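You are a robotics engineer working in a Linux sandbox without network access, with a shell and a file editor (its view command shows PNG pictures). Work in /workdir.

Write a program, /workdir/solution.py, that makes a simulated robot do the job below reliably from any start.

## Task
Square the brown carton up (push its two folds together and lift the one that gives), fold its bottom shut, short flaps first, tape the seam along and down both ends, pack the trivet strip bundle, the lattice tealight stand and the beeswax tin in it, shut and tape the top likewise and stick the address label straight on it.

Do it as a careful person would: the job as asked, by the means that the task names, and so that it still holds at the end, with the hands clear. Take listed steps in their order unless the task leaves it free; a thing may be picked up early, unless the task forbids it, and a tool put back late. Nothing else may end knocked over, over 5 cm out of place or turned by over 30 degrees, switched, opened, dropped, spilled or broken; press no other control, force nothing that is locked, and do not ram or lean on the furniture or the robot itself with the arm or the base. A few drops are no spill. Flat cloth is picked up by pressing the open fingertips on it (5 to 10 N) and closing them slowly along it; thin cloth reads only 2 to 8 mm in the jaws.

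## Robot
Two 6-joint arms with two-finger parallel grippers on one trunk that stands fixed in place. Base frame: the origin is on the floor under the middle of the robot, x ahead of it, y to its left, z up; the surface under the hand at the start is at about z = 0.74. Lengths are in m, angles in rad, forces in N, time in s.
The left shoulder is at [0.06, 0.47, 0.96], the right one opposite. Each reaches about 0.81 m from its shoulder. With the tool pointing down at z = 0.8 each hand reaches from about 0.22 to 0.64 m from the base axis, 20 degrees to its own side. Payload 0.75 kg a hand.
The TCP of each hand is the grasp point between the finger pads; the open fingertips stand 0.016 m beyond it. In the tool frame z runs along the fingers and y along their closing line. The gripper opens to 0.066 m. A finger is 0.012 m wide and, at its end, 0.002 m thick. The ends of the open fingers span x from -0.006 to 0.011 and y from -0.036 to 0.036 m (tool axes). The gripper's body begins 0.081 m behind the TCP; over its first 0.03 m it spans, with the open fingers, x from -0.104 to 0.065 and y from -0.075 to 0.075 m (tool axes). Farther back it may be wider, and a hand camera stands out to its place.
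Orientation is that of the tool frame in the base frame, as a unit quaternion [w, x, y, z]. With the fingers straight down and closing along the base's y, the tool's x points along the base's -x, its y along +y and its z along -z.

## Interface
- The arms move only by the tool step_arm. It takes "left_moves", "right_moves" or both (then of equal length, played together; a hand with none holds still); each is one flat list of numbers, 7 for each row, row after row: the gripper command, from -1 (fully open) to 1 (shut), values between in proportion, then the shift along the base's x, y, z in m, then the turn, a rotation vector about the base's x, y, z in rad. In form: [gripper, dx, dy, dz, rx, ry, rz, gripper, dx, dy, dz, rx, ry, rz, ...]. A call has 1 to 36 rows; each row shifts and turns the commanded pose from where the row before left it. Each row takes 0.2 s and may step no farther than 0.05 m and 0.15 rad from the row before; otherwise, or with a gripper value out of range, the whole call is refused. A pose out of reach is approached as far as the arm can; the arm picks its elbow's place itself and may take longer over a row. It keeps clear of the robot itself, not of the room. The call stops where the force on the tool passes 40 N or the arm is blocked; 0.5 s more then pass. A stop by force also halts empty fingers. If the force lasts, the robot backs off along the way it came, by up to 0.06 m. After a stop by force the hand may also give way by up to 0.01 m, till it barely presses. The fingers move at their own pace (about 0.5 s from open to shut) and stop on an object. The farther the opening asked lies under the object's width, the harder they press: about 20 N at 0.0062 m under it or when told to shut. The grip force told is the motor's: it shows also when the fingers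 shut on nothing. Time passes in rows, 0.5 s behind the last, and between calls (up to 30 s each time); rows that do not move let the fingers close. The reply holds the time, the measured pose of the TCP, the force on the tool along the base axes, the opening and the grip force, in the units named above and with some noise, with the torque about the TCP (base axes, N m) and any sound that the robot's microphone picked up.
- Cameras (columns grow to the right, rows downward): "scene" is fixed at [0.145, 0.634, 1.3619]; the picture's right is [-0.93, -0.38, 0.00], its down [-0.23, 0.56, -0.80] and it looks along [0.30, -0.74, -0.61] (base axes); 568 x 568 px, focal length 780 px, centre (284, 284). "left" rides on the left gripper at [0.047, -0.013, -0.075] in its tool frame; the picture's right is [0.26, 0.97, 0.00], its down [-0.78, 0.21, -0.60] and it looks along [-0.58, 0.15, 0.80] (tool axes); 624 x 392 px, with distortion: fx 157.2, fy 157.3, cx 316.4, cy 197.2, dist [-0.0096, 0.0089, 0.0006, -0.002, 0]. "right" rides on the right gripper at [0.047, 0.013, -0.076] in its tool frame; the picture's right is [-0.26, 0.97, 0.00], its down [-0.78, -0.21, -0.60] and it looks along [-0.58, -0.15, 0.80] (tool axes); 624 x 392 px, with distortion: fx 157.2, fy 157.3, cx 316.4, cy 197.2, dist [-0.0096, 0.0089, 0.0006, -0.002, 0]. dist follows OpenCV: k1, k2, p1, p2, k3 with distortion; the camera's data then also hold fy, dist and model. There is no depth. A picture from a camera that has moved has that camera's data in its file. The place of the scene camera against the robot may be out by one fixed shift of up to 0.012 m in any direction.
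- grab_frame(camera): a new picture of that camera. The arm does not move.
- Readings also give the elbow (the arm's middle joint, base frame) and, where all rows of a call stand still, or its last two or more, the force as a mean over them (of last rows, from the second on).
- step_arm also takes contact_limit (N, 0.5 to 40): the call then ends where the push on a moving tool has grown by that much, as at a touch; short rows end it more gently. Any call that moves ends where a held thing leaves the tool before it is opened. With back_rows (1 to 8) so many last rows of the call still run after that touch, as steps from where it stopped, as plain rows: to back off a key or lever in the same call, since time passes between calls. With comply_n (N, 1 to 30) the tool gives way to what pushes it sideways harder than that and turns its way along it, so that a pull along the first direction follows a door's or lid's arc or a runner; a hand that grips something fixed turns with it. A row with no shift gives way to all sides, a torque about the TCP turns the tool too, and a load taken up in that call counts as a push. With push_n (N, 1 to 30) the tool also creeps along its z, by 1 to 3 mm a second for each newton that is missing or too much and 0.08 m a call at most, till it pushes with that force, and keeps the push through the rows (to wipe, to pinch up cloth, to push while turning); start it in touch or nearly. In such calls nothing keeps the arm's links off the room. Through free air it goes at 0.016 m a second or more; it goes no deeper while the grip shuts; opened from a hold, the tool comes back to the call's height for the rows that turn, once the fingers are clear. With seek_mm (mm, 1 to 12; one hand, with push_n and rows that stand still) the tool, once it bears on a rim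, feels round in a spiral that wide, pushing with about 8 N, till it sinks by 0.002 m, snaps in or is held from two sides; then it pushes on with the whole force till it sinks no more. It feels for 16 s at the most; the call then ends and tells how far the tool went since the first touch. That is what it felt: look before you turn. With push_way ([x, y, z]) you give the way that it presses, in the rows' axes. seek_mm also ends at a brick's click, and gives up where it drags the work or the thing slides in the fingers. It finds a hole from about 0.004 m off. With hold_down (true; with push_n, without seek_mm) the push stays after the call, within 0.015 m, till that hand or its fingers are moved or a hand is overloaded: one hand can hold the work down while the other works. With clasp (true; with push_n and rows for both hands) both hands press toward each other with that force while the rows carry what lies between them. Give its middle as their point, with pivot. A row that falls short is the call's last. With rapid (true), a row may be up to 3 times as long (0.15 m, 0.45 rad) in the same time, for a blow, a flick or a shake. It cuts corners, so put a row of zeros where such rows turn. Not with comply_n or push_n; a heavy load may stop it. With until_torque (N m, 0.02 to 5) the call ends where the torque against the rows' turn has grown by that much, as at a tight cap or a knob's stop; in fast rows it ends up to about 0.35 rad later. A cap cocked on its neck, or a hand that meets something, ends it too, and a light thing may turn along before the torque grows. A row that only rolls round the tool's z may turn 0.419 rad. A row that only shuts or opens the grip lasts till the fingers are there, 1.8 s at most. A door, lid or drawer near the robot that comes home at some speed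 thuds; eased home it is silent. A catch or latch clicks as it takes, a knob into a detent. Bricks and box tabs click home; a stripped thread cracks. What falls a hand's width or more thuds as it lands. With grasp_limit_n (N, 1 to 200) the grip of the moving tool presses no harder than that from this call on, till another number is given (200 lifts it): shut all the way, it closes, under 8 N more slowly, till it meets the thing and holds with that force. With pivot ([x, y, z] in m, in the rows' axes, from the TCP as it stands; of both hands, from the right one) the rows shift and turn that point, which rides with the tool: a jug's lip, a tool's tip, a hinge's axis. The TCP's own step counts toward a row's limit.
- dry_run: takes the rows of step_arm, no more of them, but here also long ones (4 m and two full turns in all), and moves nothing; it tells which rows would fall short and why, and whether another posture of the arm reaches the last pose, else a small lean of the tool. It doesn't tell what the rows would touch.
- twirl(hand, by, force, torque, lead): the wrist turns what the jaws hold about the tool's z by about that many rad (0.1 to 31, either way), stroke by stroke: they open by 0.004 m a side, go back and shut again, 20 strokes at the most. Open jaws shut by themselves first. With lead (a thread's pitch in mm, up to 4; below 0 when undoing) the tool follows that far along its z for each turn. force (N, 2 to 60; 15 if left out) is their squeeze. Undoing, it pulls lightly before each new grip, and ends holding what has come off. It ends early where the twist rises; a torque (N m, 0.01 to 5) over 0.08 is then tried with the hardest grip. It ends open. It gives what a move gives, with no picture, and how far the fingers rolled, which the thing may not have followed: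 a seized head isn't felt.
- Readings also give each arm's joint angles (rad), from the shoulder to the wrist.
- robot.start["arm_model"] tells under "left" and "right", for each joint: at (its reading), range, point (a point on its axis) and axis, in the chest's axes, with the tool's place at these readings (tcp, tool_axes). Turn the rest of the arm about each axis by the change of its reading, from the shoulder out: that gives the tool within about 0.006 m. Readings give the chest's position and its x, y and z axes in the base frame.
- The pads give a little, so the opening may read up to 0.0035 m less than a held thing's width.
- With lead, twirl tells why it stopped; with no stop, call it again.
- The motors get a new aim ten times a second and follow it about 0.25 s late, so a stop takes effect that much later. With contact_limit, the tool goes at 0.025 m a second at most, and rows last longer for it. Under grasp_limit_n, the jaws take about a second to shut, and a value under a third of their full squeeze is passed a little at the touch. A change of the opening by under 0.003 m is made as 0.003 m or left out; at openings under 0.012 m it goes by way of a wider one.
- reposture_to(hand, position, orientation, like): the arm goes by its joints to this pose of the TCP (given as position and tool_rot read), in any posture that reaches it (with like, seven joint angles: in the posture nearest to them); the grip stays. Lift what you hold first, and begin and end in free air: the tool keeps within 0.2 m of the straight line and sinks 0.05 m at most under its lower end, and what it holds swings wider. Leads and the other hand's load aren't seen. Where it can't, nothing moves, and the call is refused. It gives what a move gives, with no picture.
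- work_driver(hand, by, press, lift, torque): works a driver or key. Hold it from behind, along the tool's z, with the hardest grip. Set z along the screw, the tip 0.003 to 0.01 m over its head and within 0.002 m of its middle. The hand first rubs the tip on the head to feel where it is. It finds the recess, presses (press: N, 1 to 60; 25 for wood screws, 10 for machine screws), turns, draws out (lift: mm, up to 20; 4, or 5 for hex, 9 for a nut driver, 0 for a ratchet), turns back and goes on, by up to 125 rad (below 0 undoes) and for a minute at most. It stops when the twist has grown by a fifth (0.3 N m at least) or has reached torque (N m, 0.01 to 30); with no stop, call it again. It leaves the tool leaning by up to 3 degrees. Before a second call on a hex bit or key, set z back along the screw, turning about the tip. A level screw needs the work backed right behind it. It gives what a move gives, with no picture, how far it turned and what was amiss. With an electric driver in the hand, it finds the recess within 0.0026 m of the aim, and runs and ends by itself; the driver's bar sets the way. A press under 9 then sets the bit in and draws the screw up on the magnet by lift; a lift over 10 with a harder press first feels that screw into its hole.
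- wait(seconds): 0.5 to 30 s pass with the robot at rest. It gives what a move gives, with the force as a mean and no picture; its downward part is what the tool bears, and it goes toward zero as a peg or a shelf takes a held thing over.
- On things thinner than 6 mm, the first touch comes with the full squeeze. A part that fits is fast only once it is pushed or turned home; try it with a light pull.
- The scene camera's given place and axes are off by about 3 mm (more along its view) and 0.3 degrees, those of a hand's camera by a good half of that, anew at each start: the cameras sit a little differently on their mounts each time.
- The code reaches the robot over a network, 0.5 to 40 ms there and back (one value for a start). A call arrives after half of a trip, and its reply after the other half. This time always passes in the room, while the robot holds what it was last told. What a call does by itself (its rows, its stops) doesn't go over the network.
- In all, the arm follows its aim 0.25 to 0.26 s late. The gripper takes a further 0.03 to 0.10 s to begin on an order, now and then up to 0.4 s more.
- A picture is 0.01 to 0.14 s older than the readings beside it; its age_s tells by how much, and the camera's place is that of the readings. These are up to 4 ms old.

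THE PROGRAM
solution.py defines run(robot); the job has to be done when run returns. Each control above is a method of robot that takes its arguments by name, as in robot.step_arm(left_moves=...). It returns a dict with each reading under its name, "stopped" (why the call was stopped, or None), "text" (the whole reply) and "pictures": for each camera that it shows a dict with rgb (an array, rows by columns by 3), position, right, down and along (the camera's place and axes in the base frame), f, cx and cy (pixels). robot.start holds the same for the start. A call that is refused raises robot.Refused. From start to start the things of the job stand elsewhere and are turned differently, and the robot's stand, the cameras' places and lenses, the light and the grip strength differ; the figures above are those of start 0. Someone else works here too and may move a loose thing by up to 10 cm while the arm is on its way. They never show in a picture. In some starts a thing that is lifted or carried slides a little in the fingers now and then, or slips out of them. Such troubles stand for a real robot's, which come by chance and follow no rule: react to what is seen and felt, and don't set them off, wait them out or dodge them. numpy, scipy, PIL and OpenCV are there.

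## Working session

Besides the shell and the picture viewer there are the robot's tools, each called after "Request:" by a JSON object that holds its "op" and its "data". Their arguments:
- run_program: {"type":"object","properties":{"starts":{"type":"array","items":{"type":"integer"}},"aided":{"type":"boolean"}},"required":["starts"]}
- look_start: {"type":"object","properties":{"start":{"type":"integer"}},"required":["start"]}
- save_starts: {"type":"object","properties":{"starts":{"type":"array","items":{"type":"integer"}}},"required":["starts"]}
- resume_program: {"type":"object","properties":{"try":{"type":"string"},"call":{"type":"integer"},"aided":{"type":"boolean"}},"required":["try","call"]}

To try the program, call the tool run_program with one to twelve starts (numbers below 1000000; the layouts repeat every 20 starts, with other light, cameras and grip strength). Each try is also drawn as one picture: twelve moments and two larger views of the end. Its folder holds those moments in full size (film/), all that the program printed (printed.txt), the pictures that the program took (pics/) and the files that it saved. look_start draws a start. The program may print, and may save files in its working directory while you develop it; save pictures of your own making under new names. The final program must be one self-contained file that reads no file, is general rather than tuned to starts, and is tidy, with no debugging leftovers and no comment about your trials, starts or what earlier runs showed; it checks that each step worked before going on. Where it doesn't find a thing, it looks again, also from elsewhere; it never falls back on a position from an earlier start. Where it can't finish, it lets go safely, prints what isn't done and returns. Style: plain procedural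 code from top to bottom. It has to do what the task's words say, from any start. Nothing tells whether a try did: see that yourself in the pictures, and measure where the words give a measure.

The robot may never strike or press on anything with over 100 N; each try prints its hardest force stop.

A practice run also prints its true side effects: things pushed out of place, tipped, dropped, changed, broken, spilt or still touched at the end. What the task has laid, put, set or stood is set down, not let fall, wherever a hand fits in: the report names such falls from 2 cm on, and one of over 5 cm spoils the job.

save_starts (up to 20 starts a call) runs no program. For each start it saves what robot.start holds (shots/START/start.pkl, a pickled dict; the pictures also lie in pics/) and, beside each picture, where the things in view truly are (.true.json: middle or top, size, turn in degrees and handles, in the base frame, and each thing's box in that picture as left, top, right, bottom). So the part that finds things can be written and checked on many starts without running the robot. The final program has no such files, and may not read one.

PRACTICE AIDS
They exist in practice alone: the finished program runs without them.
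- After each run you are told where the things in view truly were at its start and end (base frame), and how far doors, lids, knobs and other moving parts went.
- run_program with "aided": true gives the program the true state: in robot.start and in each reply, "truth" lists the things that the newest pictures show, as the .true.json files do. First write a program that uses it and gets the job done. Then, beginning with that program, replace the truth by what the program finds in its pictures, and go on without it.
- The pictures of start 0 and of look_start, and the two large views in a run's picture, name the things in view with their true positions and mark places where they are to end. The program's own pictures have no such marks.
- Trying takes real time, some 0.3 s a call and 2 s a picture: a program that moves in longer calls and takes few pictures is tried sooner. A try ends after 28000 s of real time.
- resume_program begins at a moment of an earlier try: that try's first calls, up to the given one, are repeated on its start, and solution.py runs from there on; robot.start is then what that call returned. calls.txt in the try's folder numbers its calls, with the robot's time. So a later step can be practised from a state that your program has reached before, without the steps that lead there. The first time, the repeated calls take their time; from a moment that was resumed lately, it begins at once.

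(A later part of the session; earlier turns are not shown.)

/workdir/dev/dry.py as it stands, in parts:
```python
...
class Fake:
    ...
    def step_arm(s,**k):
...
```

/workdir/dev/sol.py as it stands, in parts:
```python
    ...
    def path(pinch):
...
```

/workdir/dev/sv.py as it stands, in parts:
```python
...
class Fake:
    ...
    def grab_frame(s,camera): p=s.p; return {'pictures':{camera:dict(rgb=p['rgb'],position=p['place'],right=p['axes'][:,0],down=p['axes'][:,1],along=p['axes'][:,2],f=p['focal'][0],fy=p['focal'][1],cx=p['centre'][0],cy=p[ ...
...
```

```bash
cd /workdir; cat dev/src/j_label.py dev/src/z_run.py; cat dev/w.py; cat solution.py
```

```text
# ---------------------------------------------------------------- the label
# A place of the label is its middle and the direction away from the end that is pinched.
# A pinch is the pitch and the twist of the left hand against it, and the side of the camera.

LABEL = vec(0.057, 0.038, 0.0002)
PINCHES = list(itertools.product((20, 24), (0, -12, -24, -36), (1, -1)))
FEEDER, PINCHED, HANGING = 0.075, 0.016, 0.098


def pinch_aim(middle, way, pinch, back=0.0, gap=None):
    pitch, twist, side = pinch
    R = about(np.cross(Z, way), pitch) @ about(Z, twist) @ frame(way, side * np.cross(Z, way))
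    return middle - (LABEL[0] - PINCHED) * way - R @ vec(0.0025, 0, TIP + back), R, gap


def label_goal():
    return on_seam(0, 0) + 0.027 * away(carton()[1]), seamwise()


def dab_aim(ahead, up, gap, force=0.0):
    """The right fingertips on the label, so far to the right of its middle."""
    middle, way = label_goal()
    return *touching(middle + ahead * way + up * Z, -Z, way, 12), gap, -force * Z


def take_label():
    """Pinches the end that stands out of the feeder and brings the label over the carton.

    Gives the pinch, and how the label lies in it.
    """
    def path(pinch):
        (place, yaw), (goal, along) = THING["label"], label_goal()
        middle, way = place + (TABLE + FEEDER) * Z, compass(yaw)
        free = middle - 0.02 * way + 0.11 * Z
        steps = [(middle - 0.03 * way + 0.09 * Z, way), (middle - 0.03 * way, way), (middle, way),
                 (middle - 0.015 * way + 0.015 * Z, way), (middle - 0.025 * way + 0.05 * Z, way)]
        steps += [(free + t * level(goal - free), compass(yaw + t * (heading(along) - yaw)))
                  for t in np.linspace(0, 1, 20)]
        return [pinch_aim(*step, pinch) for step in steps + [(goal, along)]]

    def merit(pinch):
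        room = hand_room(*path(pinch)[1][:2], obstacles("label"))
        return min(best_posture("left", path(pinch))[0], 0.15, 10 * room) + 0.002 * pinch[1]

    go_home(*HANDS)
    for _ in range(3):
        pinch = max(PINCHES, key=merit)
        reach({"left": [(*path(pinch)[0][:2], OPEN), *path(pinch)]})
        if refind("label", [take("left")]):
            break
        search_for("label")
    else:
        raise RuntimeError("the label does not lie still")
    aims = path(pinch)
    reach({"right": [dab_aim(0.09, 0.11, OPEN), dab_aim(0.05, 0, OPEN), dab_aim(-0.05, 0, OPEN)]})
    go({"left": (*aims[1][:2], 0.024)})
    settle("left")
    go({"left": aims[2]}, step=0.01)
    go({"left": (None, None, 0)}, still=3, free=False)
    for aim in aims[3:6]:
        go({"left": aim}, step=0.008, free=False)
    play({"left": aims[6:-1]})
    picture = look("right", slide=0.002)[0]
    askew = fit_label(picture, fingertips("left") + 0.0025 * pose("left")[1][:, 0], pinch[0] + 14)
    if askew is None:
        raise RuntimeError("the label is not in the hand")
    return pinch, askew


def fit_label(picture, end, droop):
    """How far the label is shifted ahead and to the left and is turned, if the picture shows it."""
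    def model(y):
        R = about(Z, heading(seamwise())) @ about(Y, droop + y[3]) @ about(Z, y[2])
        middle = end + R @ vec(LABEL[0] - PINCHED + y[0], y[1], 0)
        return seen_from(as_boxes([(middle, R, LABEL)]), *camera_pose(picture))

    edges = edge_points(LABEL[None], 0.004)
    edges = [column[edges[1][:, 2] > 0] for column in edges]
    fit = max((fit_edges(picture, picture["white"], edges, model, np.diag(vec(0.004, 0.005, 6, 0.1 + droop / 10) ** 2))
               for _ in range(5)), key=lambda f: f["score"])
    print('   label fit',fit["y"],round(fit["share"],2))
    return fit["y"][:3] if fit["share"] > 0.5 else None


def stick_label(pinch, askew):
    """Lays the label beside the seam from its far end on, and presses it down all over."""
    def lowered(height, gap=None, back=0.0):
        middle, way = label_goal()
        end = middle + (LABEL[0] - np.sqrt(HANGING ** 2 - height ** 2)) * way + height * Z
        way = about(Z, -askew[2]) @ way
        middle = end + (LABEL[0] - PINCHED - askew[0]) * way - askew[1] * np.cross(Z, way)
        return pinch_aim(middle, way, pinch, back, gap)

    go({"left": lowered(0.064)}, step=0.01)
    settle("left")
    play({"left": [lowered(height) for height in np.linspace(0.06, 0.006, 14)]}, free=False)
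    go({"right": dab_aim(0.04, 0.025, 0.04)})
    settle("right", within=0.002)
    go({"right": dab_aim(0.04, 0, 0.04, 5)}, step=0.008, still=2)
    go({"left": lowered(0.01, 0.012)}, still=2, free=False)
    go({"left": lowered(0.01, 0.012, 0.03)}, step=0.005, free=False)
    go({"left": lowered(0.03, OPEN, 0.1)})
    dab = (0.01, 0), (0.01, 0), (0.002, 0), (0, 5), (0, 5), (0.002, 0), (0.01, 0)
    for gap in (0.054, 0.02):
        play({"right": [dab_aim(ahead, up, gap, force) for ahead in np.linspace(0.047, -0.047, 6)
                        for up, force in dab]}, free=False)
    go({"right": dab_aim(0.06, 0.09, OPEN)})
    picture = look("right", slide=0.002)[0]
    lie = fit_label(picture, label_goal()[0] - (LABEL[0] - PINCHED) * seamwise(), 0)
    if lie is None or abs(lie[2]) > 5:
        raise RuntimeError("the label does not lie straight")


# ---------------------------------------------------------------- the job

def begin(robot):
    LINK.update(robot=robot, reading=robot.start)
    BELIEF.update(x=np.zeros(45), P=np.zeros((45, 45)), axes=np.eye(3))
    for hand in HANDS:
        ARM[hand] = {"gap": OPEN, "bias": np.zeros(6), "load": []}
        adopt(hand)


def let_go():
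    """Stops pushing, lays the gun down if it is held, and takes the open hands up and away."""
    if GUN and ARM["right"]["gap"] == 0 and opening("right") > 0.015:
        with contextlib.suppress(RuntimeError):
            go({"right": gun_aim(0.28, 0.04, 8)}, step=0.02, free=False)
        put_gun()
    elif GUN:
        THING["gun"] = level(fingertips("right") + 0.1 * pose("right")[1][:, 2]), 0
    for hand in HANDS:
        with contextlib.suppress(RuntimeError):
            p, R = pose(hand)
            go({hand: (p - 0.03 * R[:, 2] + 0.02 * Z, R)}, step=0.01, free=False)
            go({hand: overhead(hand, ARM[hand]["p"], R)}, step=0.02, free=False)
        swing({hand: [at_home(hand, ARM[hand]["q"])]}, {hand: OPEN})
        reposture(hand, ARM[hand]["q"])


def recover():
    """After a mishap: lets go, finds the carton anew and puts the gun and the carton back."""
    let_go()
    look_from_above()
    if GUN:
        fetch_gun()
    if upper_flaps() and carton()[3].min() > -30:
        strayed = np.linalg.norm(level(carton()[0]) - SITE["spot"]) > 0.025
        if strayed or hinge(upper_flap(Y))[1][1] < cos(12):
            with contextlib.suppress(RuntimeError):
                turn_carton(upper_flap(Y))


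def insist(step, *arguments, tries=5):
    for attempt in range(1, tries + 1):
        try:
            if attempt > 1:
                recover()
            return step(*arguments)
        except RuntimeError as trouble:
            if attempt == tries:
                raise
            print(f"Trying again, as {trouble}.")


def turn_by(quarters):
    for _ in range(quarters):
        insist(turn_carton, upper_flap(-X))


def square_up():
    insist(make_room, plan_site(), tries=3)
    insist(open_folds)
    insist(roll_over, onto_flaps, -Z)


def fold_shut():
    insist(crease_short_flaps)
    turn_by(1)
    insist(crease_long_flaps)
    turn_by(1)


def fold_bottom():
    insist(start_short_flaps)
    fold_shut()


def tape_seam():
    insist(tape_half, tries=8)
    turn_by(2)
    insist(tape_half, tries=8)


def turn_over():
    insist(roll_over, onto_side, X)
    insist(roll_over, onto_bottom, Z)


def fill():
    SITE["spot"] = USUAL_SPOT
    insist(turn_carton, upper_flap(Y))
    insist(splay)
    insist(pack)
    insist(unsplay)


def put_label_on():
    stick_label(*insist(take_label, tries=3))


STEPS = (("find the things", find_everything), ("square the carton up", square_up),
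         ("fold the bottom shut", fold_bottom), ("tape the bottom", tape_seam),
         ("turn the carton over", turn_over), ("pack the goods", fill), ("fold the top shut", fold_shut),
         ("tape the top", tape_seam), ("stick the label on", put_label_on))


def run(robot):
    begin(robot)
    for done, (_, step) in enumerate(STEPS):
        try:
            step()
        except Exception as trouble:
            print(f"Stopped, as {trouble}. Not done: {', '.join(name for name, _ in STEPS[done:])}.")
            break
    with contextlib.suppress(RuntimeError):
        let_go()
"""dev wrapper around sol.py: counts calls, keeps truth, saves/restores state"""
import sys, pickle, glob, os, traceback, time
sys.path.insert(0,'/workdir/dev')
import numpy as np
import sol
from sol import *
import box
np.set_printoptions(precision=4,suppress=True,linewidth=170)
D={'n':0,'T':{},'new':{},'pics':[]}
STATE=[k for k in ('ARM','BELIEF','THING','SITE','GUN','LIE') if hasattr(sol,k)]
_call=sol.call; _take=sol.take
def dcall(name,**kw):
    D['n']+=1; r=_call(name,**kw)
    if name=='grab_frame' and r.get('truth') is not None: D['new']={t['name']:t for t in r['truth']}; D['T'].update(D['new'])
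    if r.get('heard') and D.get('loud',1): print('      heard',D['n'],r['heard'])
    if r.get('stopped') or 'out of reach' in r.get('text','') or 'would meet' in r.get('text',''): print('   STOP',D['n'],name,r.get('stopped'),[l[:160] for l in r['text'].split('\n') if 'reach' in l or 'meet' in l])
    snap(); return r
def dtake(name):
    p=_take(name); p['truth']=D['new']; p['n']=D['n']; return p
sol.call=call=dcall; sol.take=take=dtake
def snap():
    if D.get('dry'): return
    with open('states.pkl','ab') as f: pickle.dump(dict(n=D['n'],T=D['T'],reading={k:v for k,v in LINK['reading'].items() if k not in('pictures','truth','arm_model')},**{k:getattr(sol,k) for k in STATE}),f)
def states(run,start='*'):
    o={}
    with open(glob.glob(f'/workdir/runs/{run:03d}_start{start}')[0]+'/states.pkl','rb') as f:
        while True:
            try: s=pickle.load(f)
            except EOFError: return o
            o[s['n']]=s
def restore(robot,run,n,start='*'):
    s=states(run,start)[n]; D.update(n=n,T=s['T']); LINK.update(robot=robot,reading=s['reading'])
    for k in STATE: getattr(sol,k).clear(); getattr(sol,k).update(s.get(k,{}))
    for h in HANDS:
        ARM[h].setdefault('load',[])
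        if run<=88: ARM[h]['bias']=ARM[h]['bias']-vec(0,-0.016,-0.008,0,0,0)
    SITE.setdefault('gun',THING.get('gun')); SITE.setdefault('room',0.0045)
def mark(name): snap(); print('MARK',name,'call',D['n'],'t',LINK['reading']['time_s'])
def slim(p): return {k:v for k,v in p.items() if k not in('light','warmth','card','red','yellow','wood','vivid','white','clear')}
def guard(f):
    def run(robot):
        try: f(robot)
        except Exception as e:
            print('ABORT',repr(e)[:200],[(t.name,t.lineno) for t in traceback.extract_tb(e.__traceback__)][1:])
        if not D.get('dry'): snap(); print('.\n'*3+' '*3000)
    return run
NAMES={'trivet':'trivet strip bundle','stand':'lattice tealight stand','tin':'beeswax tin','label':'address label','gun':'red tape gun'}
def true_place(name,T=None):
    t=(T or D['T'])[NAMES[name]]; c=np.array(t['handles'][0] if name=='gun' else t['centre']); return c+D.get('off',NIL),t['yaw']+(90 if name=='label' else 0)
PERIOD={'trivet':180,'stand':90,'tin':1,'label':180,'gun':360}
def to_robot(p,R=None):
    Q,t=D['T'].get('frame',(np.eye(3),NIL)); return Q@p+t if R is None else (Q@p+t,Q@R)
def true_place(name,T=None):
    t=(T or D['T'])[NAMES[name]]; c=np.array(t['handles'][0] if name=='gun' else t['centre']); return to_robot(c),t['yaw']+(90 if name=='label' else 0)+heading(D['T'].get('frame',(np.eye(3),))[0][:,0])
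def align():
    D['T'].pop('frame',None); N=[n for n in NAMES if NAMES[n] in D['T']]
    a=level(np.array([true_place(n)[0] for n in N]+[box.state(D['T'])[0]]*3)); b=level(np.array([THING[n][0] for n in N]+[carton()[0]]*3)); A,B=a-a.mean(0),b-b.mean(0)
    Q=about(Z,np.degrees(np.arctan2(np.cross(A,B)[:,2].sum(),(A*B).sum()))); D['T']['frame']=Q,b.mean(0)-Q@a.mean(0)
    print('align',(D['T']['frame'][1]*1000).round(),round(heading(Q[:,0]),1),'worst',np.abs(A@Q.T-B).max().round(4))
FL=[f'{n} {e} flap' for e in('top','bottom') for n in box.WALLS]
def truth(T=None):
    p,R,th,ang=box.state(T or D['T']); return (*to_robot(p,R),th,np.array([ang.get(k,np.nan) for k in FL]))
def compare(tag,T):
    p,R,c,f=carton(); s='%s n=%d (%.3f %.3f %.3f) yaw %.0f c %.0f f %s'%(tag,D['n'],*p,heading(R[:,0]),c,' '.join('%.0f'%a for a in f))
    try:
        q,Q,th,g=truth(T); e=(p-q)*1000; a=np.degrees(np.linalg.norm(turn_between(R,Q))); s+=' | err %.0f %.0f %.0f a %.1f c %.0f'%(*e,a,c-th)+''.join(' f%d=%.0f'%(i,g[i]) for i in range(8) if abs(f[i]-g[i])>5)
    except Exception as e: s+=' | no truth'
    print(s)
_look=sol.look
def dlook(*cams,**kw):
    if D.get('dry'): return [0,0]
    B={k:v.copy() for k,v in BELIEF.items()}; got=[]; tk=sol.take; sol.take=lambda c:(got.append(tk(c)),got[-1])[1]
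    try: return _look(*cams,**kw)
    finally:
        sol.take=tk; T={}
        for p in got: T.update(p['truth'])
        tag=sys._getframe(1).f_code.co_name
        with open('looks.pkl','ab') as f: pickle.dump(dict(tag=tag,n=D['n'],B=B,kw=kw,pics=[slim(p) for p in got],T=T,frame=D['T'].get('frame')),f)
        if D.get('loud',1): compare(tag,T)
        snap()
sol.look=look=dlook
def true_gun(T):
    g=T['red tape gun']; p,R=pose('right'); h,c=[R.T@(to_robot(np.array(v))-p) for v in (g['handles'][0],g['centre'])]
    ax=unit((c-h)*[1,0,1]); tw=np.arctan2((c-h)[1],np.hypot((c-h)[0],(c-h)[2]))-np.arctan2(.018,.093); G=rotation(tw*np.cross(ax,Y))@np.column_stack([ax,Y,np.cross(ax,Y)])
    return h,G,np.degrees(np.arctan2(ax[0],ax[2])),np.degrees(tw)
def tell_gun(tag,cams=('right',)):
    if D.get('dry'): return
    pics=[take(c) for c in cams]; T={}
    for q in pics: T.update(q['truth'])
    with open('guns.pkl','ab') as f: pickle.dump(dict(tag=tag,n=D['n'],B={k:v.copy() for k,v in BELIEF.items()},pics=[slim(p) for p in pics],T=T,frame=D['T'].get('frame')),f)
    if 'red tape gun' not in T: print(tag,'no gun'); return
    h,G,a,tw=true_gun(T); p,R=pose('right'); r=p+R@(h+G@ROLLER); s='%s n=%d h %s swing %.1f twist %.1f'%(tag,D['n'],(h*1000).round(),a,tw)
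    try:
        q,Q,th,g=truth(T); u=outward(Q,'right'); d=r-q-LID*Z; s+=' roller %.0f %.0f %.0f'%(1000*(d@u),1000*(d@np.cross(Z,u)),1000*d[2])+' carton %s tilt %.1f'%(((q-carton()[0])*1000).round(),np.degrees(np.arccos(abs(Q[2,2]))))
    except Exception: pass
    print(s,'e',[((pose(k)[0]-ARM[k]['p'])*1000).round() for k in HANDS]); return h,G
_measure=sol.measure_gun
def dmeasure(first=False):
    if D.get('dry'): return
    got=[]; tk=sol.take; sol.take=lambda c:(got.append(tk(c)),got[-1])[1]; before=GUN['state']
    try: _measure(first)
    finally:
        sol.take=tk; T=got[0]['truth']; snap()
        with open('guns.pkl','ab') as f: pickle.dump(dict(tag='m',n=D['n'],before=before,first=first,B={k:v.copy() for k,v in BELIEF.items()},pics=[slim(got[0])],T=T,frame=D['T'].get('frame')),f)
        if 'red tape gun' in T:
            h,G,a,tw=true_gun(T); q,Q=in_hand(GUN['state']); e=(q+Q@ROLLER-h-G@ROLLER)*1000
            if D.get('loud',1) or np.abs(e).max()>7: print('gun n=%d h %s swing %.0f twist %.0f err %s'%(D['n'],(h*1000).round(),a,tw,e.round()))
sol.measure_gun=measure_gun=dmeasure
def marked(name):
    f=getattr(sol,name)
    def g(*a,**k):
        r=f(*a,**k)
        if name=='find_everything' and not D.get('dry'): D['T0']=dict(D['T']); align()
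        if not D.get('dry'): mark(name+(':'+a[0] if a and isinstance(a[0],str) else '')+(' -> %s'%r if isinstance(r,bool) else ''))
        return r
    g.__name__=name; setattr(sol,name,g); globals()[name]=g
for _n in 'find_everything make_room drag open_folds roll_over start_short_flaps crease_short_flaps turn_carton crease_long_flaps tape_half splay carry search_for unsplay take_label stick_label fetch_gun recover'.split(): marked(_n)
_pp=sol.pick_and_put
def dpp(hand,name,path,target):
    r=_pp(hand,name,path,target)
    if not D.get('dry'): print('   put',hand,name,'from',path[1][0].round(3),'to',path[-1][0].round(3),'ok' if r else 'LOST')
    return r
sol.pick_and_put=dpp
sol.STEPS=tuple((a,getattr(sol,b.__name__)) for a,b in sol.STEPS)

def dprint(*a,**k):
    print(*a,**k)
    if a and isinstance(a[0],str) and a[0].startswith(('Trying again','Stopped')):
        print('   RETRY at call',D['n'],[(t.name,t.lineno) for t in traceback.extract_tb(sys.exc_info()[2]) if t.filename.endswith('sol.py')][1:])
sol.print=dprint

def drop_at(fn,k,hand='right',gap=0.034):
    """dev: opens the hand after the k-th move made inside function fn, as a stand-in for a slip"""
    f=sol.follow; st={'k':k}
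    def g(paths,**kw):
        r=f(paths,**kw)
        if any(t.name==fn for t in traceback.extract_stack()):
            st['k']-=1
            if st['k']==0:
                sol.follow=f; a=ARM[hand]; p,R=a['sent']; sol.send({hand:[(p,R,gap)]*3+[(p,R,a['gap'])]*3})
                for h in paths: adopt(h)
                print('DROP',fn,k,'call',D['n']); raise RuntimeError('test drop')
        return r
    sol.follow=g
def where_gun():
    g=D['T'].get('red tape gun'); print('   gun truly',g['handles'],g['yaw'],g['tilt'])
_sf=sol.search_for
def dsf(*names):
    _sf(*names); r=names[0]; t=D['T'].get(NAMES[r]); print('   found',r,THING[r][0].round(3),THING[r][1],LIE[r],'truly',t and (true_place(r)[0].round(3),round(true_place(r)[1]),t['tilt']))
sol.search_for=dsf

def drop_after(rows,hand='right',gap=0.034):
    """dev: opens the hand after so many rows of holding the gun, as a stand-in for a slip"""
    f=sol.send; st={'k':rows}
    def g(commands,**kw):
        if GUN and hand in commands and commands[hand][0][2]==0 and 0.012<opening(hand)<0.024:
            n=len(commands[hand])
            if st['k']<n:
                sol.send=f; k=st['k']; c={h:v[:k+1] for h,v in commands.items()}
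                c={h:v+[(*v[-1][:2],gap if h==hand else v[-1][2])]*7+[v[-1]]*3 for h,v in c.items()}
                try: f(c)
                except RuntimeError: pass
                for h in commands: adopt(h)
                print('DROP',rows,[t.name for t in traceback.extract_stack() if t.name in('take_gun','tape_along','tape_down','put_gun','tape_half')][-1],'row',k,'of',n,'call',D['n'],'at',pose(hand)[0].round(2)); raise RuntimeError('test drop')
            st['k']-=n
        return f(commands,**kw)
    sol.send=g
    return lambda:setattr(sol,'send',f)
def gun_truth(tag=''):
    T={}
    for c in ('right','left','scene'): T.update(take(c)['truth'])
    g=T.get('red tape gun'); print('   gun',tag,g and (np.round(g['handles'][0],3),g['yaw'],'tilt',g['tilt'],'mid',g['centre']))
marked('drag_gun'); marked('lay_gun_flat'); marked('take_gun'); marked('put_gun')
_lg=sol.let_go
def dlg():
    _lg()
    if not D.get('dry') and GUN: gun_truth()
sol.let_go=dlg
def drop_trials(counts):
    for k in counts:
        undo=drop_after(k)
        try: insist(tape_once) 
        except RuntimeError as e: print('FAILED',k,e); return
        finally: undo()
def tape_once():
    if sol.send.__name__=='g': tape_half()
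import sys; sys.path.insert(0,'/workdir/dev')
from w import *
def F(h): return np.round(LINK['reading'][h+'_force']).astype(int).tolist()
def main(robot):
    restore(robot,133,112,'84'); u=unit(level(carton()[1][:,0]))
    l,r=ARM['left']['p'],ARM['right']['p']; Rl,Rr=ARM['left']['R'],ARM['right']['R']
    for i in range(4):
        call('wait',seconds=0.5); print('wait',F('left'),F('right'),LINK['reading'].get('stopped'))
    for i in range(4):
        r_=call('grab_frame',camera='left'); print('pic',r_.get('left_force'))
    for f,dz,dn in ((6,0,1.5),(10,0.001,0),(14,0.001,0),(10,0,1.5),(10,-0.001,1.5),(10,-0.001,5)):
        o=[]
        try:
            for k in range(4):
                go({'left':(l+dz*Z,Rl,None,f*u-dn*Z),'right':(r,Rr,None,-f*u)},still=4); o.append((F('left'),F('right')[1],round(lag('left')[2]*1000,1)))
        except RuntimeError:
            o.append('STOP'); go({'left':(l-0.02*u,Rl),'right':(r+0.01*u,Rr)},free=False); go({'left':(l,Rl),'right':(r,Rr)},step=0.004,free=False)
        print(f,dz,dn,o)
run=guard(main)
```

```bash
cd /workdir; cat dev/src/b_arm.py
```

```text
# ---------------------------------------------------------------- arm model

HANDS = ("left", "right")
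SIDE = {"left": 1, "right": -1}
OTHER = {"left": "right", "right": "left"}
SHOULDER = {"left": vec(0.06, 0.47, 0.96), "right": vec(0.06, -0.47, 0.96)}
JOINT_SIGN = {"left": vec(-1, 1, 1, -1, 1, -1), "right": vec(1, 1, 1, 1, 1, 1)}
LINKS = ((Z, NIL), (Y, vec(0.0595, 0, 0.3)), (Y, 0.2 * Z), (Z, 0.1 * Z), (Y, 0.1 * Z), (Z, 0.1 * Z))
LOWEST = vec(-3.0, -1.78, 0.07, -2.98, -1.78, -2.95)
HIGHEST = vec(3.0, 1.19, 3.07, 2.98, 2.15, 2.95)
STIFFNESS = vec(80, 160, 160, 50, 80, 20)
FRICTION = vec(0.004, 0.0115, 0.009, 0.003, 0.002, 0.005)
SAG = vec(0, -0.0175, -0.009, 0, 0, 0)
HOME = {"left": vec(-0.7, -0.1, 1.75), "right": vec(-0.1, -0.2, 1.85)}
OPEN = 0.066
TIP = 0.016


def chain(hand, q):
    """The tool's pose at the joint angles q, and a point and the axis of each joint."""
    p, R = SHOULDER[hand], np.eye(3)
    points, axes = [], []
    for angle, (axis, link) in zip(q, LINKS):
        points.append(p)
        axes.append(R @ axis)
        R = R @ rotation(angle * axis)
        p = p + R @ link
    return p, R, np.array(points), np.array(axes)


def forward(hand, q):
    return chain(hand, q)[:2]


def jacobian(hand, q):
    p, _, points, axes = chain(hand, q)
    return np.cross(axes, p - points).T


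def postures(hand, p, R):
    """The joint angles that reach a pose, one set for each way of bending the wrist."""
    wrist = p - 0.2 * R[:, 2] - SHOULDER[hand]
    upper, offset = np.hypot(0.0595, 0.3), np.arctan2(0.0595, 0.3)
    bend = (wrist @ wrist - upper ** 2 - 0.09) / (0.6 * upper)
    if abs(bend) > 0.95:
        return []
    bend = np.arccos(bend)
    q1 = np.arctan2(wrist[1], wrist[0])
    q2 = np.arccos(unit(wrist)[2]) - np.arctan2(0.3 * np.sin(bend), upper + 0.3 * np.cos(bend))
    M = (rotation(q1 * Z) @ rotation((q2 + bend) * Y)).T @ R
    return [vec(q1, q2 - offset, bend + offset, np.arctan2(s * M[1, 2], s * M[0, 2]),
                s * np.arccos(np.clip(M[2, 2], -1, 1)), np.arctan2(s * M[2, 1], -s * M[2, 0]))
            for s in (1, -1)]


def inverse(hand, p, R, near):
    """The joint angles for a pose that carry on from the posture near, or None."""
    found = [q for q in postures(hand, p, R) if q[4] * near[4] >= 0]
    return near + wrap(found[0] - near, 2 * np.pi) if found else None


def drawn_to_reach(hand, p, R):
    """A pose, brought nearer to the shoulder if the arm is too short for it."""
    wrist = p - 0.2 * R[:, 2] - SHOULDER[hand]
    return p - max(np.linalg.norm(wrist) - 0.597, 0) * unit(wrist), R


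def leeway(hand, poses, q):
    """How far the joints stay from their limits along the poses, from the posture q on."""
    least = np.inf
    for p, R, *_ in poses:
        q = inverse(hand, p, R, q)
        if q is None:
            return -np.inf
        least = min(least, *(q - LOWEST), *(HIGHEST - q), abs(q[4]) - 0.1)
    return least


def best_posture(hand, poses):
    """The posture at the first pose that serves best for all of them, with its merit."""
    rated = [(min(leeway(hand, poses, q), 0.3) + 0.02 * np.sign(q[4]), q)
             for q in postures(hand, *poses[0][:2])]
    return max(rated, key=lambda r: r[0], default=(-np.inf, None))


def tip_at(point, R):
    """The pose that puts the ends of the fingers at a point."""
    return point - TIP * R[:, 2], R


def touching(point, inward, side, lean):
    """The pose that sets the open fingertips on a face, with the camera toward one side.

    A positive lean takes the wrist toward that side too.
    """
    R = frame(cos(lean) * inward - sin(lean) * side, side)
    return point - R @ vec(np.clip(0.0025 + 0.001 * lean, -0.006, 0.011), 0, TIP), R


# ---------------------------------------------------------------- moving
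# An aim is (position, axes, opening, push); what is left out or None stays as it is, except
# that the push goes back to zero. Aims are true poses: the joints' zero errors, sag and
# friction are made up for, and a push is made by commanding the soft joints past the aim.

LINK = {}
ARM = {}
GUN = {}


def call(name, **arguments):
    try:
        reply = getattr(LINK["robot"], name)(**arguments)
    except LINK["robot"].Refused as refusal:
        raise RuntimeError(f"the robot refused a call ({refusal})") from refusal
    if "left_position" in reply:
        LINK["reading"] = reply
    return reply


def read_pose(hand):
    w, x, y, z = LINK["reading"][hand + "_tool_rot"]
    return vec(*LINK["reading"][hand + "_position"]), Rotation.from_quat([x, y, z, w]).as_matrix()


def read_joints(hand):
    q = np.delete(LINK["reading"][hand + "_joint angles"], 2) * JOINT_SIGN[hand]
    J = jacobian(hand, q)
    error = read_pose(hand)[0] - forward(hand, q)[0]
    return q + J.T @ np.linalg.solve(J @ J.T + 1e-3 * np.eye(3), error)


def joints(hand):
    return read_joints(hand) + BELIEF["x"][ZERO[hand]]


def pose(hand):
    return forward(hand, joints(hand))


def fingertips(hand):
    p, R = pose(hand)
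    return p + TIP * R[:, 2]


def lag(hand):
    """How far the hand is from its aim."""
    return pose(hand)[0] - ARM[hand]["p"]


def opening(hand):
    return LINK["reading"][hand + "_finger_gap"]


def allowed(hand, q):
    zero = BELIEF["x"][ZERO[hand]]
    return np.clip(q, LOWEST + zero, HIGHEST + zero)


def adopt(hand):
    """Takes the place where the hand has come to rest as its aim."""
    p, R = pose(hand)
    ARM[hand].update(p=p, R=R, q=joints(hand), push=NIL, way=np.zeros(6), sent=read_pose(hand))


def send(commands, **options):
    """Plays lists of commanded (position, axes, opening), cut into rows that are allowed."""
    rows = {hand: [] for hand in commands}
    for step in zip(*commands.values()):
        ends = [(ARM[hand]["sent"], end) for hand, end in zip(commands, step)]
        count = max(max(np.linalg.norm(b[0] - a[0]) / 0.049,
                        np.linalg.norm(turn_between(a[1], b[1])) / 0.148) for a, b in ends)
        count = len(shares(count))
        for hand, (a, b) in zip(commands, ends):
            row = [1 - 2 * b[2] / OPEN, *(b[0] - a[0]) / count, *turn_between(a[1], b[1]) / count]
            rows[hand] += [row] * count
            ARM[hand]["sent"] = b[:2]
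    for first in range(0, len(rows[hand]), 36):
        moves = {h + "_moves": np.ravel(r[first:first + 36]).tolist() for h, r in rows.items()}
        reply = call("step_arm", **moves, **options)
        if reply["stopped"] or "out of reach" in reply["text"] or "would meet" in reply["text"]:
            for hand in commands:
                adopt(hand)
            raise RuntimeError(f"a move was cut short ({reply['stopped'] or 'no room'})")
    return reply


def off_deck(p, R, gap):
    """A pose, shifted ahead if the robot would refuse it for meeting its own deck."""
    points = hand_points(gap) @ R.T + p - DECK[0] - DECK[2] - vec(0.007, 0, 0.004)
    return p - points[points[:, 2] < 0, 0].min(initial=0) * X, R, gap


def command(hand):
    """The pose to command so that the hand truly gets to its aim and pushes as wanted."""
    arm = ARM[hand]
    stretch = np.linalg.norm(level(chain(hand, arm["q"])[2][2:].mean(0) - SHOULDER[hand]))
    lost = (SAG + FRICTION * arm["way"]) * vec(1, stretch / 0.36, 1, 1, 1, 1)
    bent = jacobian(hand, arm["q"]).T @ arm["push"] / STIFFNESS
    q = arm["q"] - BELIEF["x"][ZERO[hand]] + arm["bias"] + lost + bent
    return off_deck(*forward(hand, np.clip(q, LOWEST - 0.025, HIGHEST + 0.025)), arm["gap"])


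def follow(paths, free=True, **options):
    """Plays lists of (joint angles, opening, push). In free air the arms' sag is learnt."""
    count = max(map(len, paths.values()))
    before = {hand: joints(hand) for hand in paths}
    commands = {hand: [] for hand in paths}
    for hand, path in paths.items():
        arm = ARM[hand]
        for q, gap, push in path + path[-1:] * (count - len(path)):
            arm.update(way=np.clip(arm["way"] + (q - arm["q"]) / 0.002, -1, 1), q=q, gap=gap, push=push)
            commands[hand].append(command(hand))
        arm["p"], arm["R"] = forward(hand, q)
    reply = send(commands, **options)
    for hand in paths:
        arm, q = ARM[hand], joints(hand)
        if free and not arm["push"].any():
            turned = np.abs(q - before[hand]) > 0.004
            arm["bias"] = arm["bias"] + 0.5 * np.clip(arm["q"] - q, -0.02, 0.02) * turned
    return reply


def complete(hand, aim):
    arm = ARM[hand]
    given = itertools.zip_longest(aim, (arm["p"], arm["R"], arm["gap"], NIL))
    return tuple(usual if value is None else value for value, usual in given)


def play(paths, **options):
    """Moves the hands through lists of aims, one row for each; one just out of reach is approached."""
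    steps = {hand: [] for hand in paths}
    for hand, aims in paths.items():
        q = ARM[hand]["q"]
        for p, R, gap, push in (complete(hand, aim) for aim in aims):
            near = drawn_to_reach(hand, p, R)
            q = inverse(hand, *near, q)
            if q is None or np.abs(allowed(hand, q) - q).max() > 0.15 or np.linalg.norm(near[0] - p) > 0.03:
                raise RuntimeError(f"the {hand} hand cannot reach {p.round(2)}")
            steps[hand].append((allowed(hand, q), gap, push))
    return follow(steps, **options)


def go(aims, step=0.03, still=0, **options):
    """Moves the hands in straight lines, by at most step a row, then rests for some rows."""
    ends = {hand: (complete(hand, (None, None, None, ARM[hand]["push"])), complete(hand, aim))
            for hand, aim in aims.items()}
    count = max(max(np.linalg.norm(b[0] - a[0]) / step, np.linalg.norm(b[3] - a[3]) / 5,
                    np.linalg.norm(turn_between(a[1], b[1])) / 0.12) for a, b in ends.values())
    times = [*shares(count)] + [1] * still
    return play({hand: [(*blend(a, b, t), b[2], a[3] + t * (b[3] - a[3])) for t in times]
                 for hand, (a, b) in ends.items()}, **options)


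def shift(offsets, **options):
    return go({hand: (ARM[hand]["p"] + offset,) for hand, offset in offsets.items()}, **options)


def both(aim, *arguments, **named):
    return {hand: aim(hand, *arguments, **named) for hand in HANDS}


def settle(*hands, within=0.001, weights=1):
    """Takes out what is left of the hands' errors in free air."""
    for _ in range(3):
        commands = {}
        for hand in hands:
            arm = ARM[hand]
            error = (arm["p"] - pose(hand)[0]) * weights
            if np.abs(error).max() > within:
                J = jacobian(hand, arm["q"])[:, :3]
                change = np.r_[J.T @ np.linalg.solve(J @ J.T + 1e-3 * np.eye(3), error), NIL]
                change *= np.abs(change) > 0.001
                way = np.where(change, np.sign(change), arm["way"])
                arm.update(bias=arm["bias"] + change - 0.15 * FRICTION * (way - arm["way"]), way=way)
                commands[hand] = [command(hand)]
        if not commands:
            return
        send(commands)


def softness(hand, way):
    """How far the hand gives along a way, in m/N."""
    return np.sum((way @ jacobian(hand, ARM[hand]["q"])) ** 2 / STIFFNESS)


def reposture(hand, q):
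    """Sends a hand in free air to a posture close by, which also renews its commanded pose."""
    arm = ARM[hand]
    arm.update(q=q, push=NIL, way=np.zeros(6))
    arm["p"], arm["R"] = forward(hand, q)
    arm["sent"] = p, R = command(hand)[:2]
    call("reposture_to", hand=hand, position=p.tolist(),
         orientation=np.roll(Rotation.from_matrix(R).as_quat(), 1).tolist(),
         like=np.insert(q * JOINT_SIGN[hand], 2, 0).tolist())


def swing(goals, gaps=None, pace=0.14):
    """Moves the arms by their joints through lists of postures."""
    paths = {}
    for hand, stops in goals.items():
        gap = (gaps or {}).get(hand, ARM[hand]["gap"])
        paths[hand] = [(a + t * (b - a), gap, NIL) for a, b in zip([ARM[hand]["q"]] + stops, stops)
                       for t in shares(np.abs((b - a) * vec(1.5, 1.5, 1.5, 1, 1, 1)).max() / pace)]
    follow(paths)


def at_home(hand, q):
    return np.r_[HOME[hand], q[3:]]


def travel(goals, gaps=None, pace=0.14):
    """Takes the arms to new postures by way of their high places, where the wrists turn."""
    stops = {hand: [at_home(hand, ARM[hand]["q"])] for hand in goals}
    for hand, q in goals.items():
        if q[4] * ARM[hand]["q"][4] < 0:
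            straight = at_home(hand, (q + ARM[hand]["q"]) / 2)
            straight[4] = -0.2 * np.sign(q[4])
            swing({hand: stops[hand] + [straight]}, pace=pace)
            reposture(hand, straight * vec(1, 1, 1, 1, -1, 1))
            stops[hand] = []
    swing({hand: stops[hand] + [at_home(hand, q), q] for hand, q in goals.items()}, gaps, pace)


def reach(plans, **options):
    """Travels to the first aim of each hand's plan, in a posture that suits the whole plan."""
    goals = {}
    for hand, aims in plans.items():
        merit, q = best_posture(hand, [drawn_to_reach(hand, *aim[:2]) for aim in aims])
        if merit < -0.12:
            raise RuntimeError(f"the {hand} hand cannot work at {aims[0][0].round(2)}")
        goals[hand] = allowed(hand, q)
    travel(goals, {hand: complete(hand, aims[0])[2] for hand, aims in plans.items()}, **options)


def go_home(*hands):
    swing({hand: [at_home(hand, ARM[hand]["q"])] for hand in hands})


def stand_back(hand):
    """Swings a hand aside, to leave the middle of the table to the other one."""
    home = at_home(hand, ARM[hand]["q"])
    if abs(ARM[hand]["q"][0]) > 0.05:
        swing({hand: [home, np.r_[0, home[1:]]]})
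```

```bash
cd /workdir; sed -n '742,760p' runs/132_start85/calls.txt | cut -c1-260; ls runs/132_start85/ runs/132_start85/pics | tail -20; cat runs/132_start85/printed.txt | head
```

```text
742 1511.9 s step_arm
743 1511.9 s grab_frame
744 1515.0 s step_arm
745 1516.3 s step_arm
746 1517.0 s step_arm
747 1517.8 s step_arm
748 1518.6 s step_arm
749 1519.9 s step_arm
750 1521.2 s step_arm
751 1522.3 s step_arm
752 1523.9 s step_arm
753 1525.4 s step_arm
754 1526.9 s step_arm
755 1528.4 s step_arm
756 1530.3 s step_arm
757 1531.1 s reposture_to
758 1532.6 s step_arm
759 1533.3 s step_arm
760 1535.2 s step_arm
922_left.json
922_left.png
926_right.json
926_right.png
931_left.json
931_left.png
935_right.json
935_right.png
939_right.json
939_right.png
942_right.json
942_right.png
945_right.json
945_right.png
948_right.json
948_right.png
952_right.json
952_right.png
955_right.json
955_right.png
Trying again, as a move was cut short (stopped in row 5 (left hand): the force on the tool passed its limit at 40 N (the readings are from after the stop); the commanded pose is now the measured one).
Trying again, as the label is lost.
Stopped, as the label is lost. Not done: stick the label on.
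```

```bash
cd /workdir; cat dev/ends.py; python3 dev/ends.py 132 86 87 88 89
```

```text
"""montage of a run's starts: bottom tape (scene or hand picture) and the last pictures"""
import sys,glob,cv2,numpy as np
run=int(sys.argv[1]); rows=[]
for s in sys.argv[2:]:
    d=f'/workdir/runs/{run:03d}_start{s}'; f=cv2.imread(d+'/film.png'); last=sorted(glob.glob(d+'/film/*.png'))[-1]
    a=cv2.resize(cv2.imread(last),(330,330),interpolation=cv2.INTER_AREA)
    P=sorted(glob.glob(d+'/pics/*_[lr]*.png'),key=lambda p:int(p.split('/')[-1].split('_')[0]))
    b=[cv2.resize(cv2.imread(p),(525,330),interpolation=cv2.INTER_AREA) for p in P[-2:]]
    r=np.hstack([a]+b); cv2.putText(r,s,(5,20),0,0.7,(0,255,255),2); rows.append(r)
cv2.imwrite('/tmp/m.png',np.vstack(rows))
```

View /tmp/m.png

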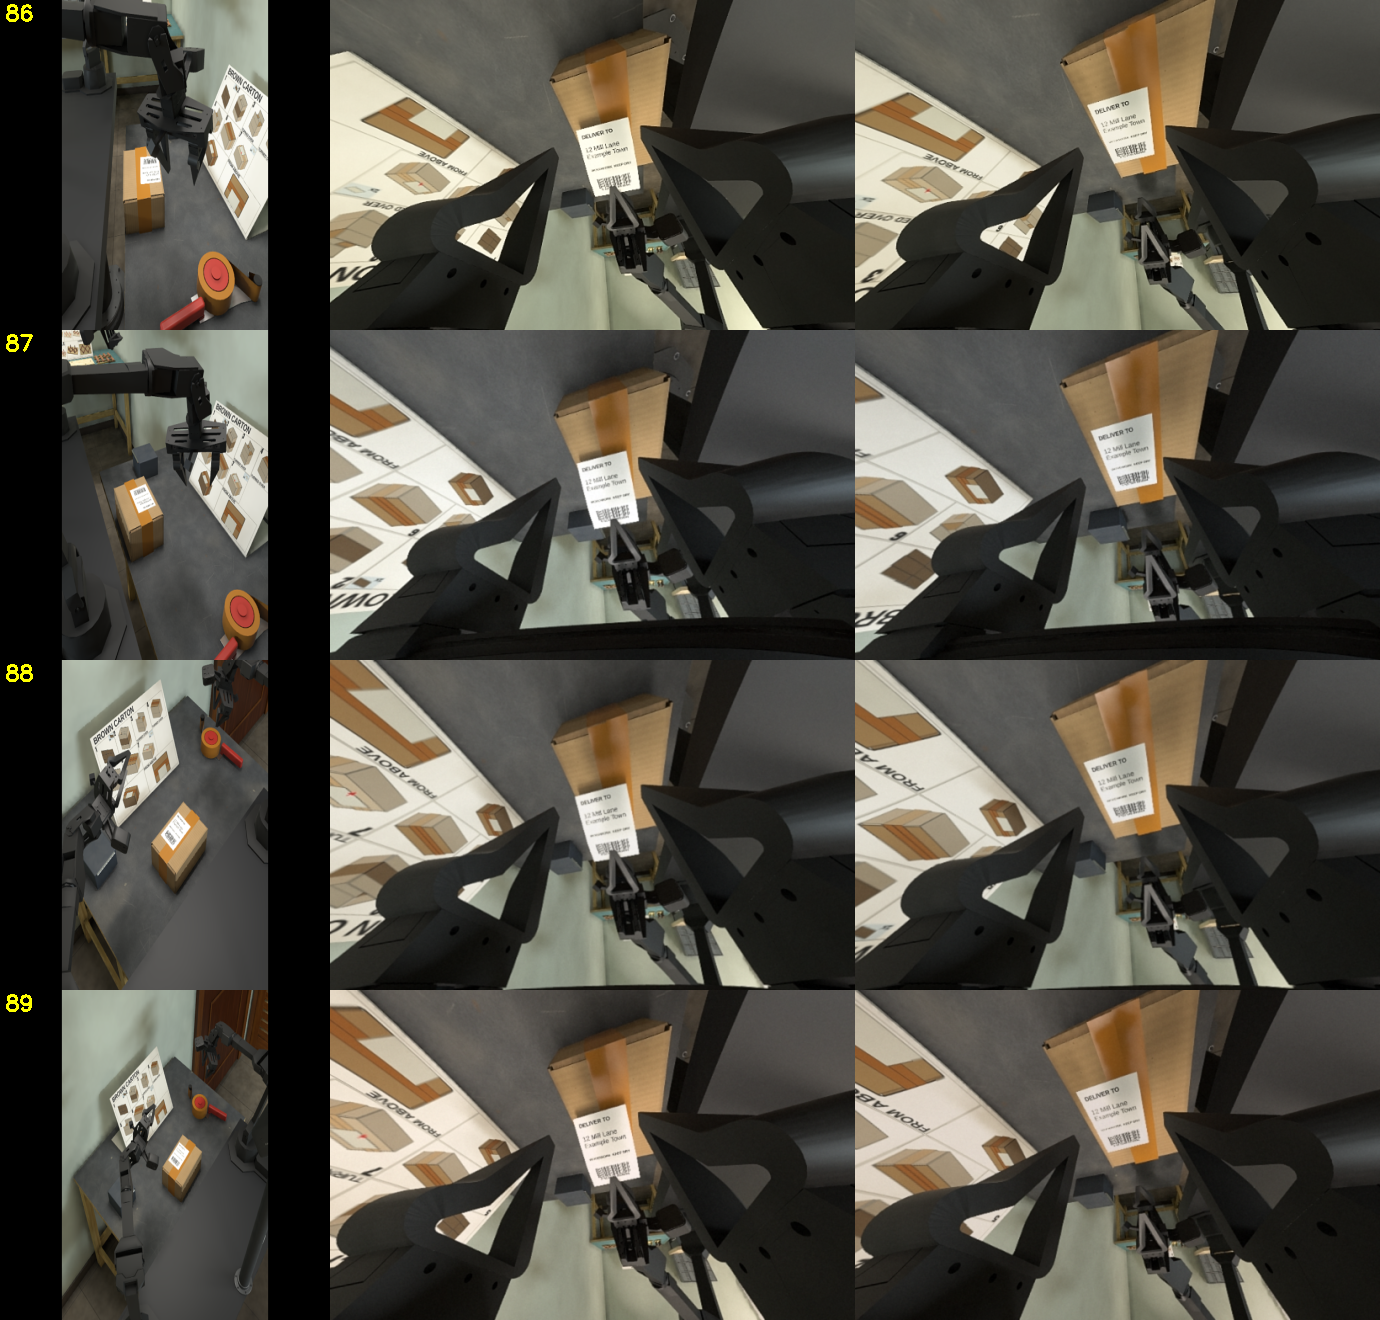

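```bash
cd /workdir; cat > solution.py <<'E'
import sys; sys.path.insert(0,'/workdir/dev')
import numpy as np
def show(r,tag):
    print(tag,r.get('left_position'),r.get('left_force'),r.get('left_moment'),r.get('left_finger_gap'),r.get('left_joint angles'),r.get('left_elbow'),r.get('stopped'))
def truth(robot):
    T={}
    for c in('left','scene','right'):
        r=robot.grab_frame(camera=c); T.update({t['name']:t for t in r.get('truth') or []})
    for k,t in T.items():
        if 'label' in k or 'feed' in k: print('   ',k,t['centre'],t['yaw'],t.get('tilt'),t.get('size'))
def run(robot):
    show(robot.start,'start'); truth(robot)
    for i in range(4):
        r=robot.step_arm(left_moves=[1,0,0,0.008,0,0,0]*2); show(r,i); truth(robot)
    print(' '*3000)
E
```

```text
(no output)
```

Request:
{"op": "resume_program", "data": {"try": "132_start85", "call": 752, "aided": true}}

```text
start 85: the program ran to its end; ended at 1528 s after 19 calls; force stops 0; side effects: order label is still touched; picture: runs/137_start85/film.png
truly, at the start (base frame, m): brown carton middle [0.272, -0.1, 0.742], turned -79.0 degrees; trivet strip bundle middle [0.411, 0.157, 0.749], turned 84.0 degrees; brown carton inside top [0.228, -0.108, 0.813], turned -79.0 degrees; lattice tealight stand middle [0.438, 0.007, 0.76], turned 8.0 degrees; beeswax tin middle [0.339, 0.095, 0.75], turned -4.0 degrees; address label middle [0.526, 0.139, 0.815], turned -73.0 degrees; brown carton back wall middle [0.297, -0.237, 0.751], turned to 178.0 degrees (shut 90.0, open 0.0); brown carton back top flap middle [0.382, -0.221, 0.751], turned to 0.0 degrees (shut 90.0, open 0.0); brown carton left wall middle [0.265, -0.065, 0.748], turned to 2.0 degrees (shut 90.0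, open 0.0); brown carton front top flap middle [0.357, -0.084, 0.742], turned to 0.0 degrees (shut 90.0, open 0.0); brown carton left top flap middle [0.346, -0.05, 0.748], turned to 0.0 degrees (shut 90.0, open 0.0); brown carton right wall middle [0.304, -0.272, 0.744], turned to 2.0 degrees (shut 90.0, open 0.0); label feeder middle [0.551, 0.147, 0.777], turned -73.0 degrees; brown carton right top flap middle [0.385, -0.257, 0.744], turned to -0.0 degrees (shut 90.0, open 0.0); brown carton back bottom flap middle [0.212, -0.253, 0.751], turned to 0.0 degrees (shut 90.0, open 0.0); brown carton front bottom flap middle [0.187, -0.115, 0.742], turned to 0.0 degrees (shut 90.0, open 0.0)
truly, at the end (base frame, m): brown carton middle [0.383, -0.178, 0.792], turned -90.0 degrees; address label middle [0.498, 0.131, 0.901], turned -77.0 degrees; brown carton right top flap middle [0.311, -0.25, 0.839], turned to 90.0 degrees (shut 90.0, open 0.0); brown carton front top flap middle [0.348, -0.178, 0.843], turned to 90.3 degrees (shut 90.0, open 0.0); brown carton back top flap middle [0.275, -0.18, 0.843], turned to 90.3 degrees (shut 90.0, open 0.0); label feeder middle [0.514, 0.151, 0.777], turned -75.0 degrees; brown carton right wall middle [0.311, -0.286, 0.792], turned to 89.1 degrees (shut 90.0, open 0.0); brown carton back wall middle [0.24, -0.18, 0.792], turned to 90.9 degrees (shut 90.0, open 0.0); brown carton left wall middle [0.311, -0.072, 0.792], turned to 89.1 degrees (shut 90.0, open 0.0); red tape gun middle [0.423, -0.544, 0.769], turned 26.0 degrees; leaflet middle [0.713, -0.184, 0.873], turned -91.0 degrees
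truly, parts that move: brown carton back wall turns from 90 (shut) to 0 (open) degrees: 178 at the start, 45 to 178 on the way, 90.9 at the end; brown carton back top flap turns from 90 (shut) to 0 (open) degrees: 0 at the start, -90.6 to 90.4 on the way, 90.3 at the end; brown carton left wall turns from 90 (shut) to 0 (open) degrees: 2 at the start, 2 to 135 on the way, 89.1 at the end; brown carton front top flap turns from 90 (shut) to 0 (open) degrees: 0 at the start, -100.6 to 90.4 on the way, 90.3 at the end; brown carton left top flap turns from 90 (shut) to 0 (open) degrees: 0 at the start, 0 to 139.8 on the way, 90 at the end; brown carton right wall turns from 90 (shut) to 0 (open) degrees: 2 at the start, 2 to 135 on the way, 89.1 at the end; brown carton right top flap turns from 90 (shut) to 0 (open) degrees: -0 at the start, -0 to 135.9 on the way, 90 at the end; brown carton back bottom flap turns from 90 (shut) to 0 (open) degrees: 0 at the start, -1.2 to 90.3 on the way, 90 at the end
```

```bash
cd /workdir; cut -c1-250 runs/137_start85/printed.txt | head -20; ls runs/137_start85/pics | grep png | tail -16 | tr '\n' ' '; ls runs/132_start85/pics | grep png | awk -F_ '$1>735 && $1<775' | tr '\n' ' '
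```

```text
start [0.4562, 0.1239, 0.8473] [10.3, -10.3, -23.5] [-0.42, -0.07, -0.21] 0.0032 [1.073, 0.757, 0.0, 1.649, 1.642, -1.168, -2.454] [0.1789, 0.2508, 1.137] None
    address label [0.504, 0.148, 0.83] -76.0 11 [0.076, 0.114, 0.0]
    label feeder [0.522, 0.153, 0.788] -76.0 11 [0.12, 0.118, 0.075]
0 [0.4538, 0.1243, 0.8473] [11.7, -11.5, -31.9] [-0.63, -0.26, -0.26] 0.0035 [1.079, 0.756, 0.0, 1.649, 1.656, -1.175, -2.487] [0.1781, 0.25, 1.1368] None
    address label [0.502, 0.149, 0.83] -76.0 11 [0.076, 0.114, 0.0]
    label feeder [0.52, 0.153, 0.788] -76.0 11 [0.12, 0.118, 0.075]
1 [0.453, 0.1115, 0.9047] [0.5, 0.7, -4.0] [-0.13, 0.05, 0.01] 0.0 [1.094, 0.649, 0.0, 1.642, 1.66, -1.194, -2.541] [0.165, 0.267, 1.163] None
    address label [0.502, 0.135, 0.878] -77.0 23 [0.076, 0.114, 0.0]
    label feeder [0.514, 0.151, 0.777] -75.0 0 [0.12, 0.118, 0.075]
2 [0.4526, 0.1108, 0.9197] [1.0, -0.9, -4.7] [-0.08, -0.07, -0.1] 0.0 [1.096, 0.616, 0.0, 1.641, 1.669, -1.197, -2.578] [0.1619, 0.2719, 1.17] None
    address label [0.497, 0.133, 0.885] -77.0 35 [0.076, 0.114, 0.0]
    label feeder [0.514, 0.151, 0.777] -75.0 0 [0.12, 0.118, 0.075]
3 [0.453, 0.1097, 0.936] [1.2, -1.0, -4.6] [-0.1, -0.03, -0.12] 0.0 [1.096, 0.586, 0.0, 1.63, 1.686, -1.203, -2.625] [0.1581, 0.2781, 1.177] None
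    address label [0.498, 0.131, 0.901] -77.0 35 [0.076, 0.114, 0.0]
    label feeder [0.514, 0.151, 0.777] -75.0 0 [0.12, 0.118, 0.075]
                                                                                                                                                                                                                                                          
811_left.png 812_scene.png 813_right.png 815_left.png 816_scene.png 817_right.png 819_left.png 820_scene.png 821_right.png 823_left.png 824_scene.png 825_right.png 827_left.png 828_scene.png 829_right.png 740_left.png 741_right.png 745_left.png 750_left.png 752_right.png 758_right.png 760_right.png 763_right.png 
```

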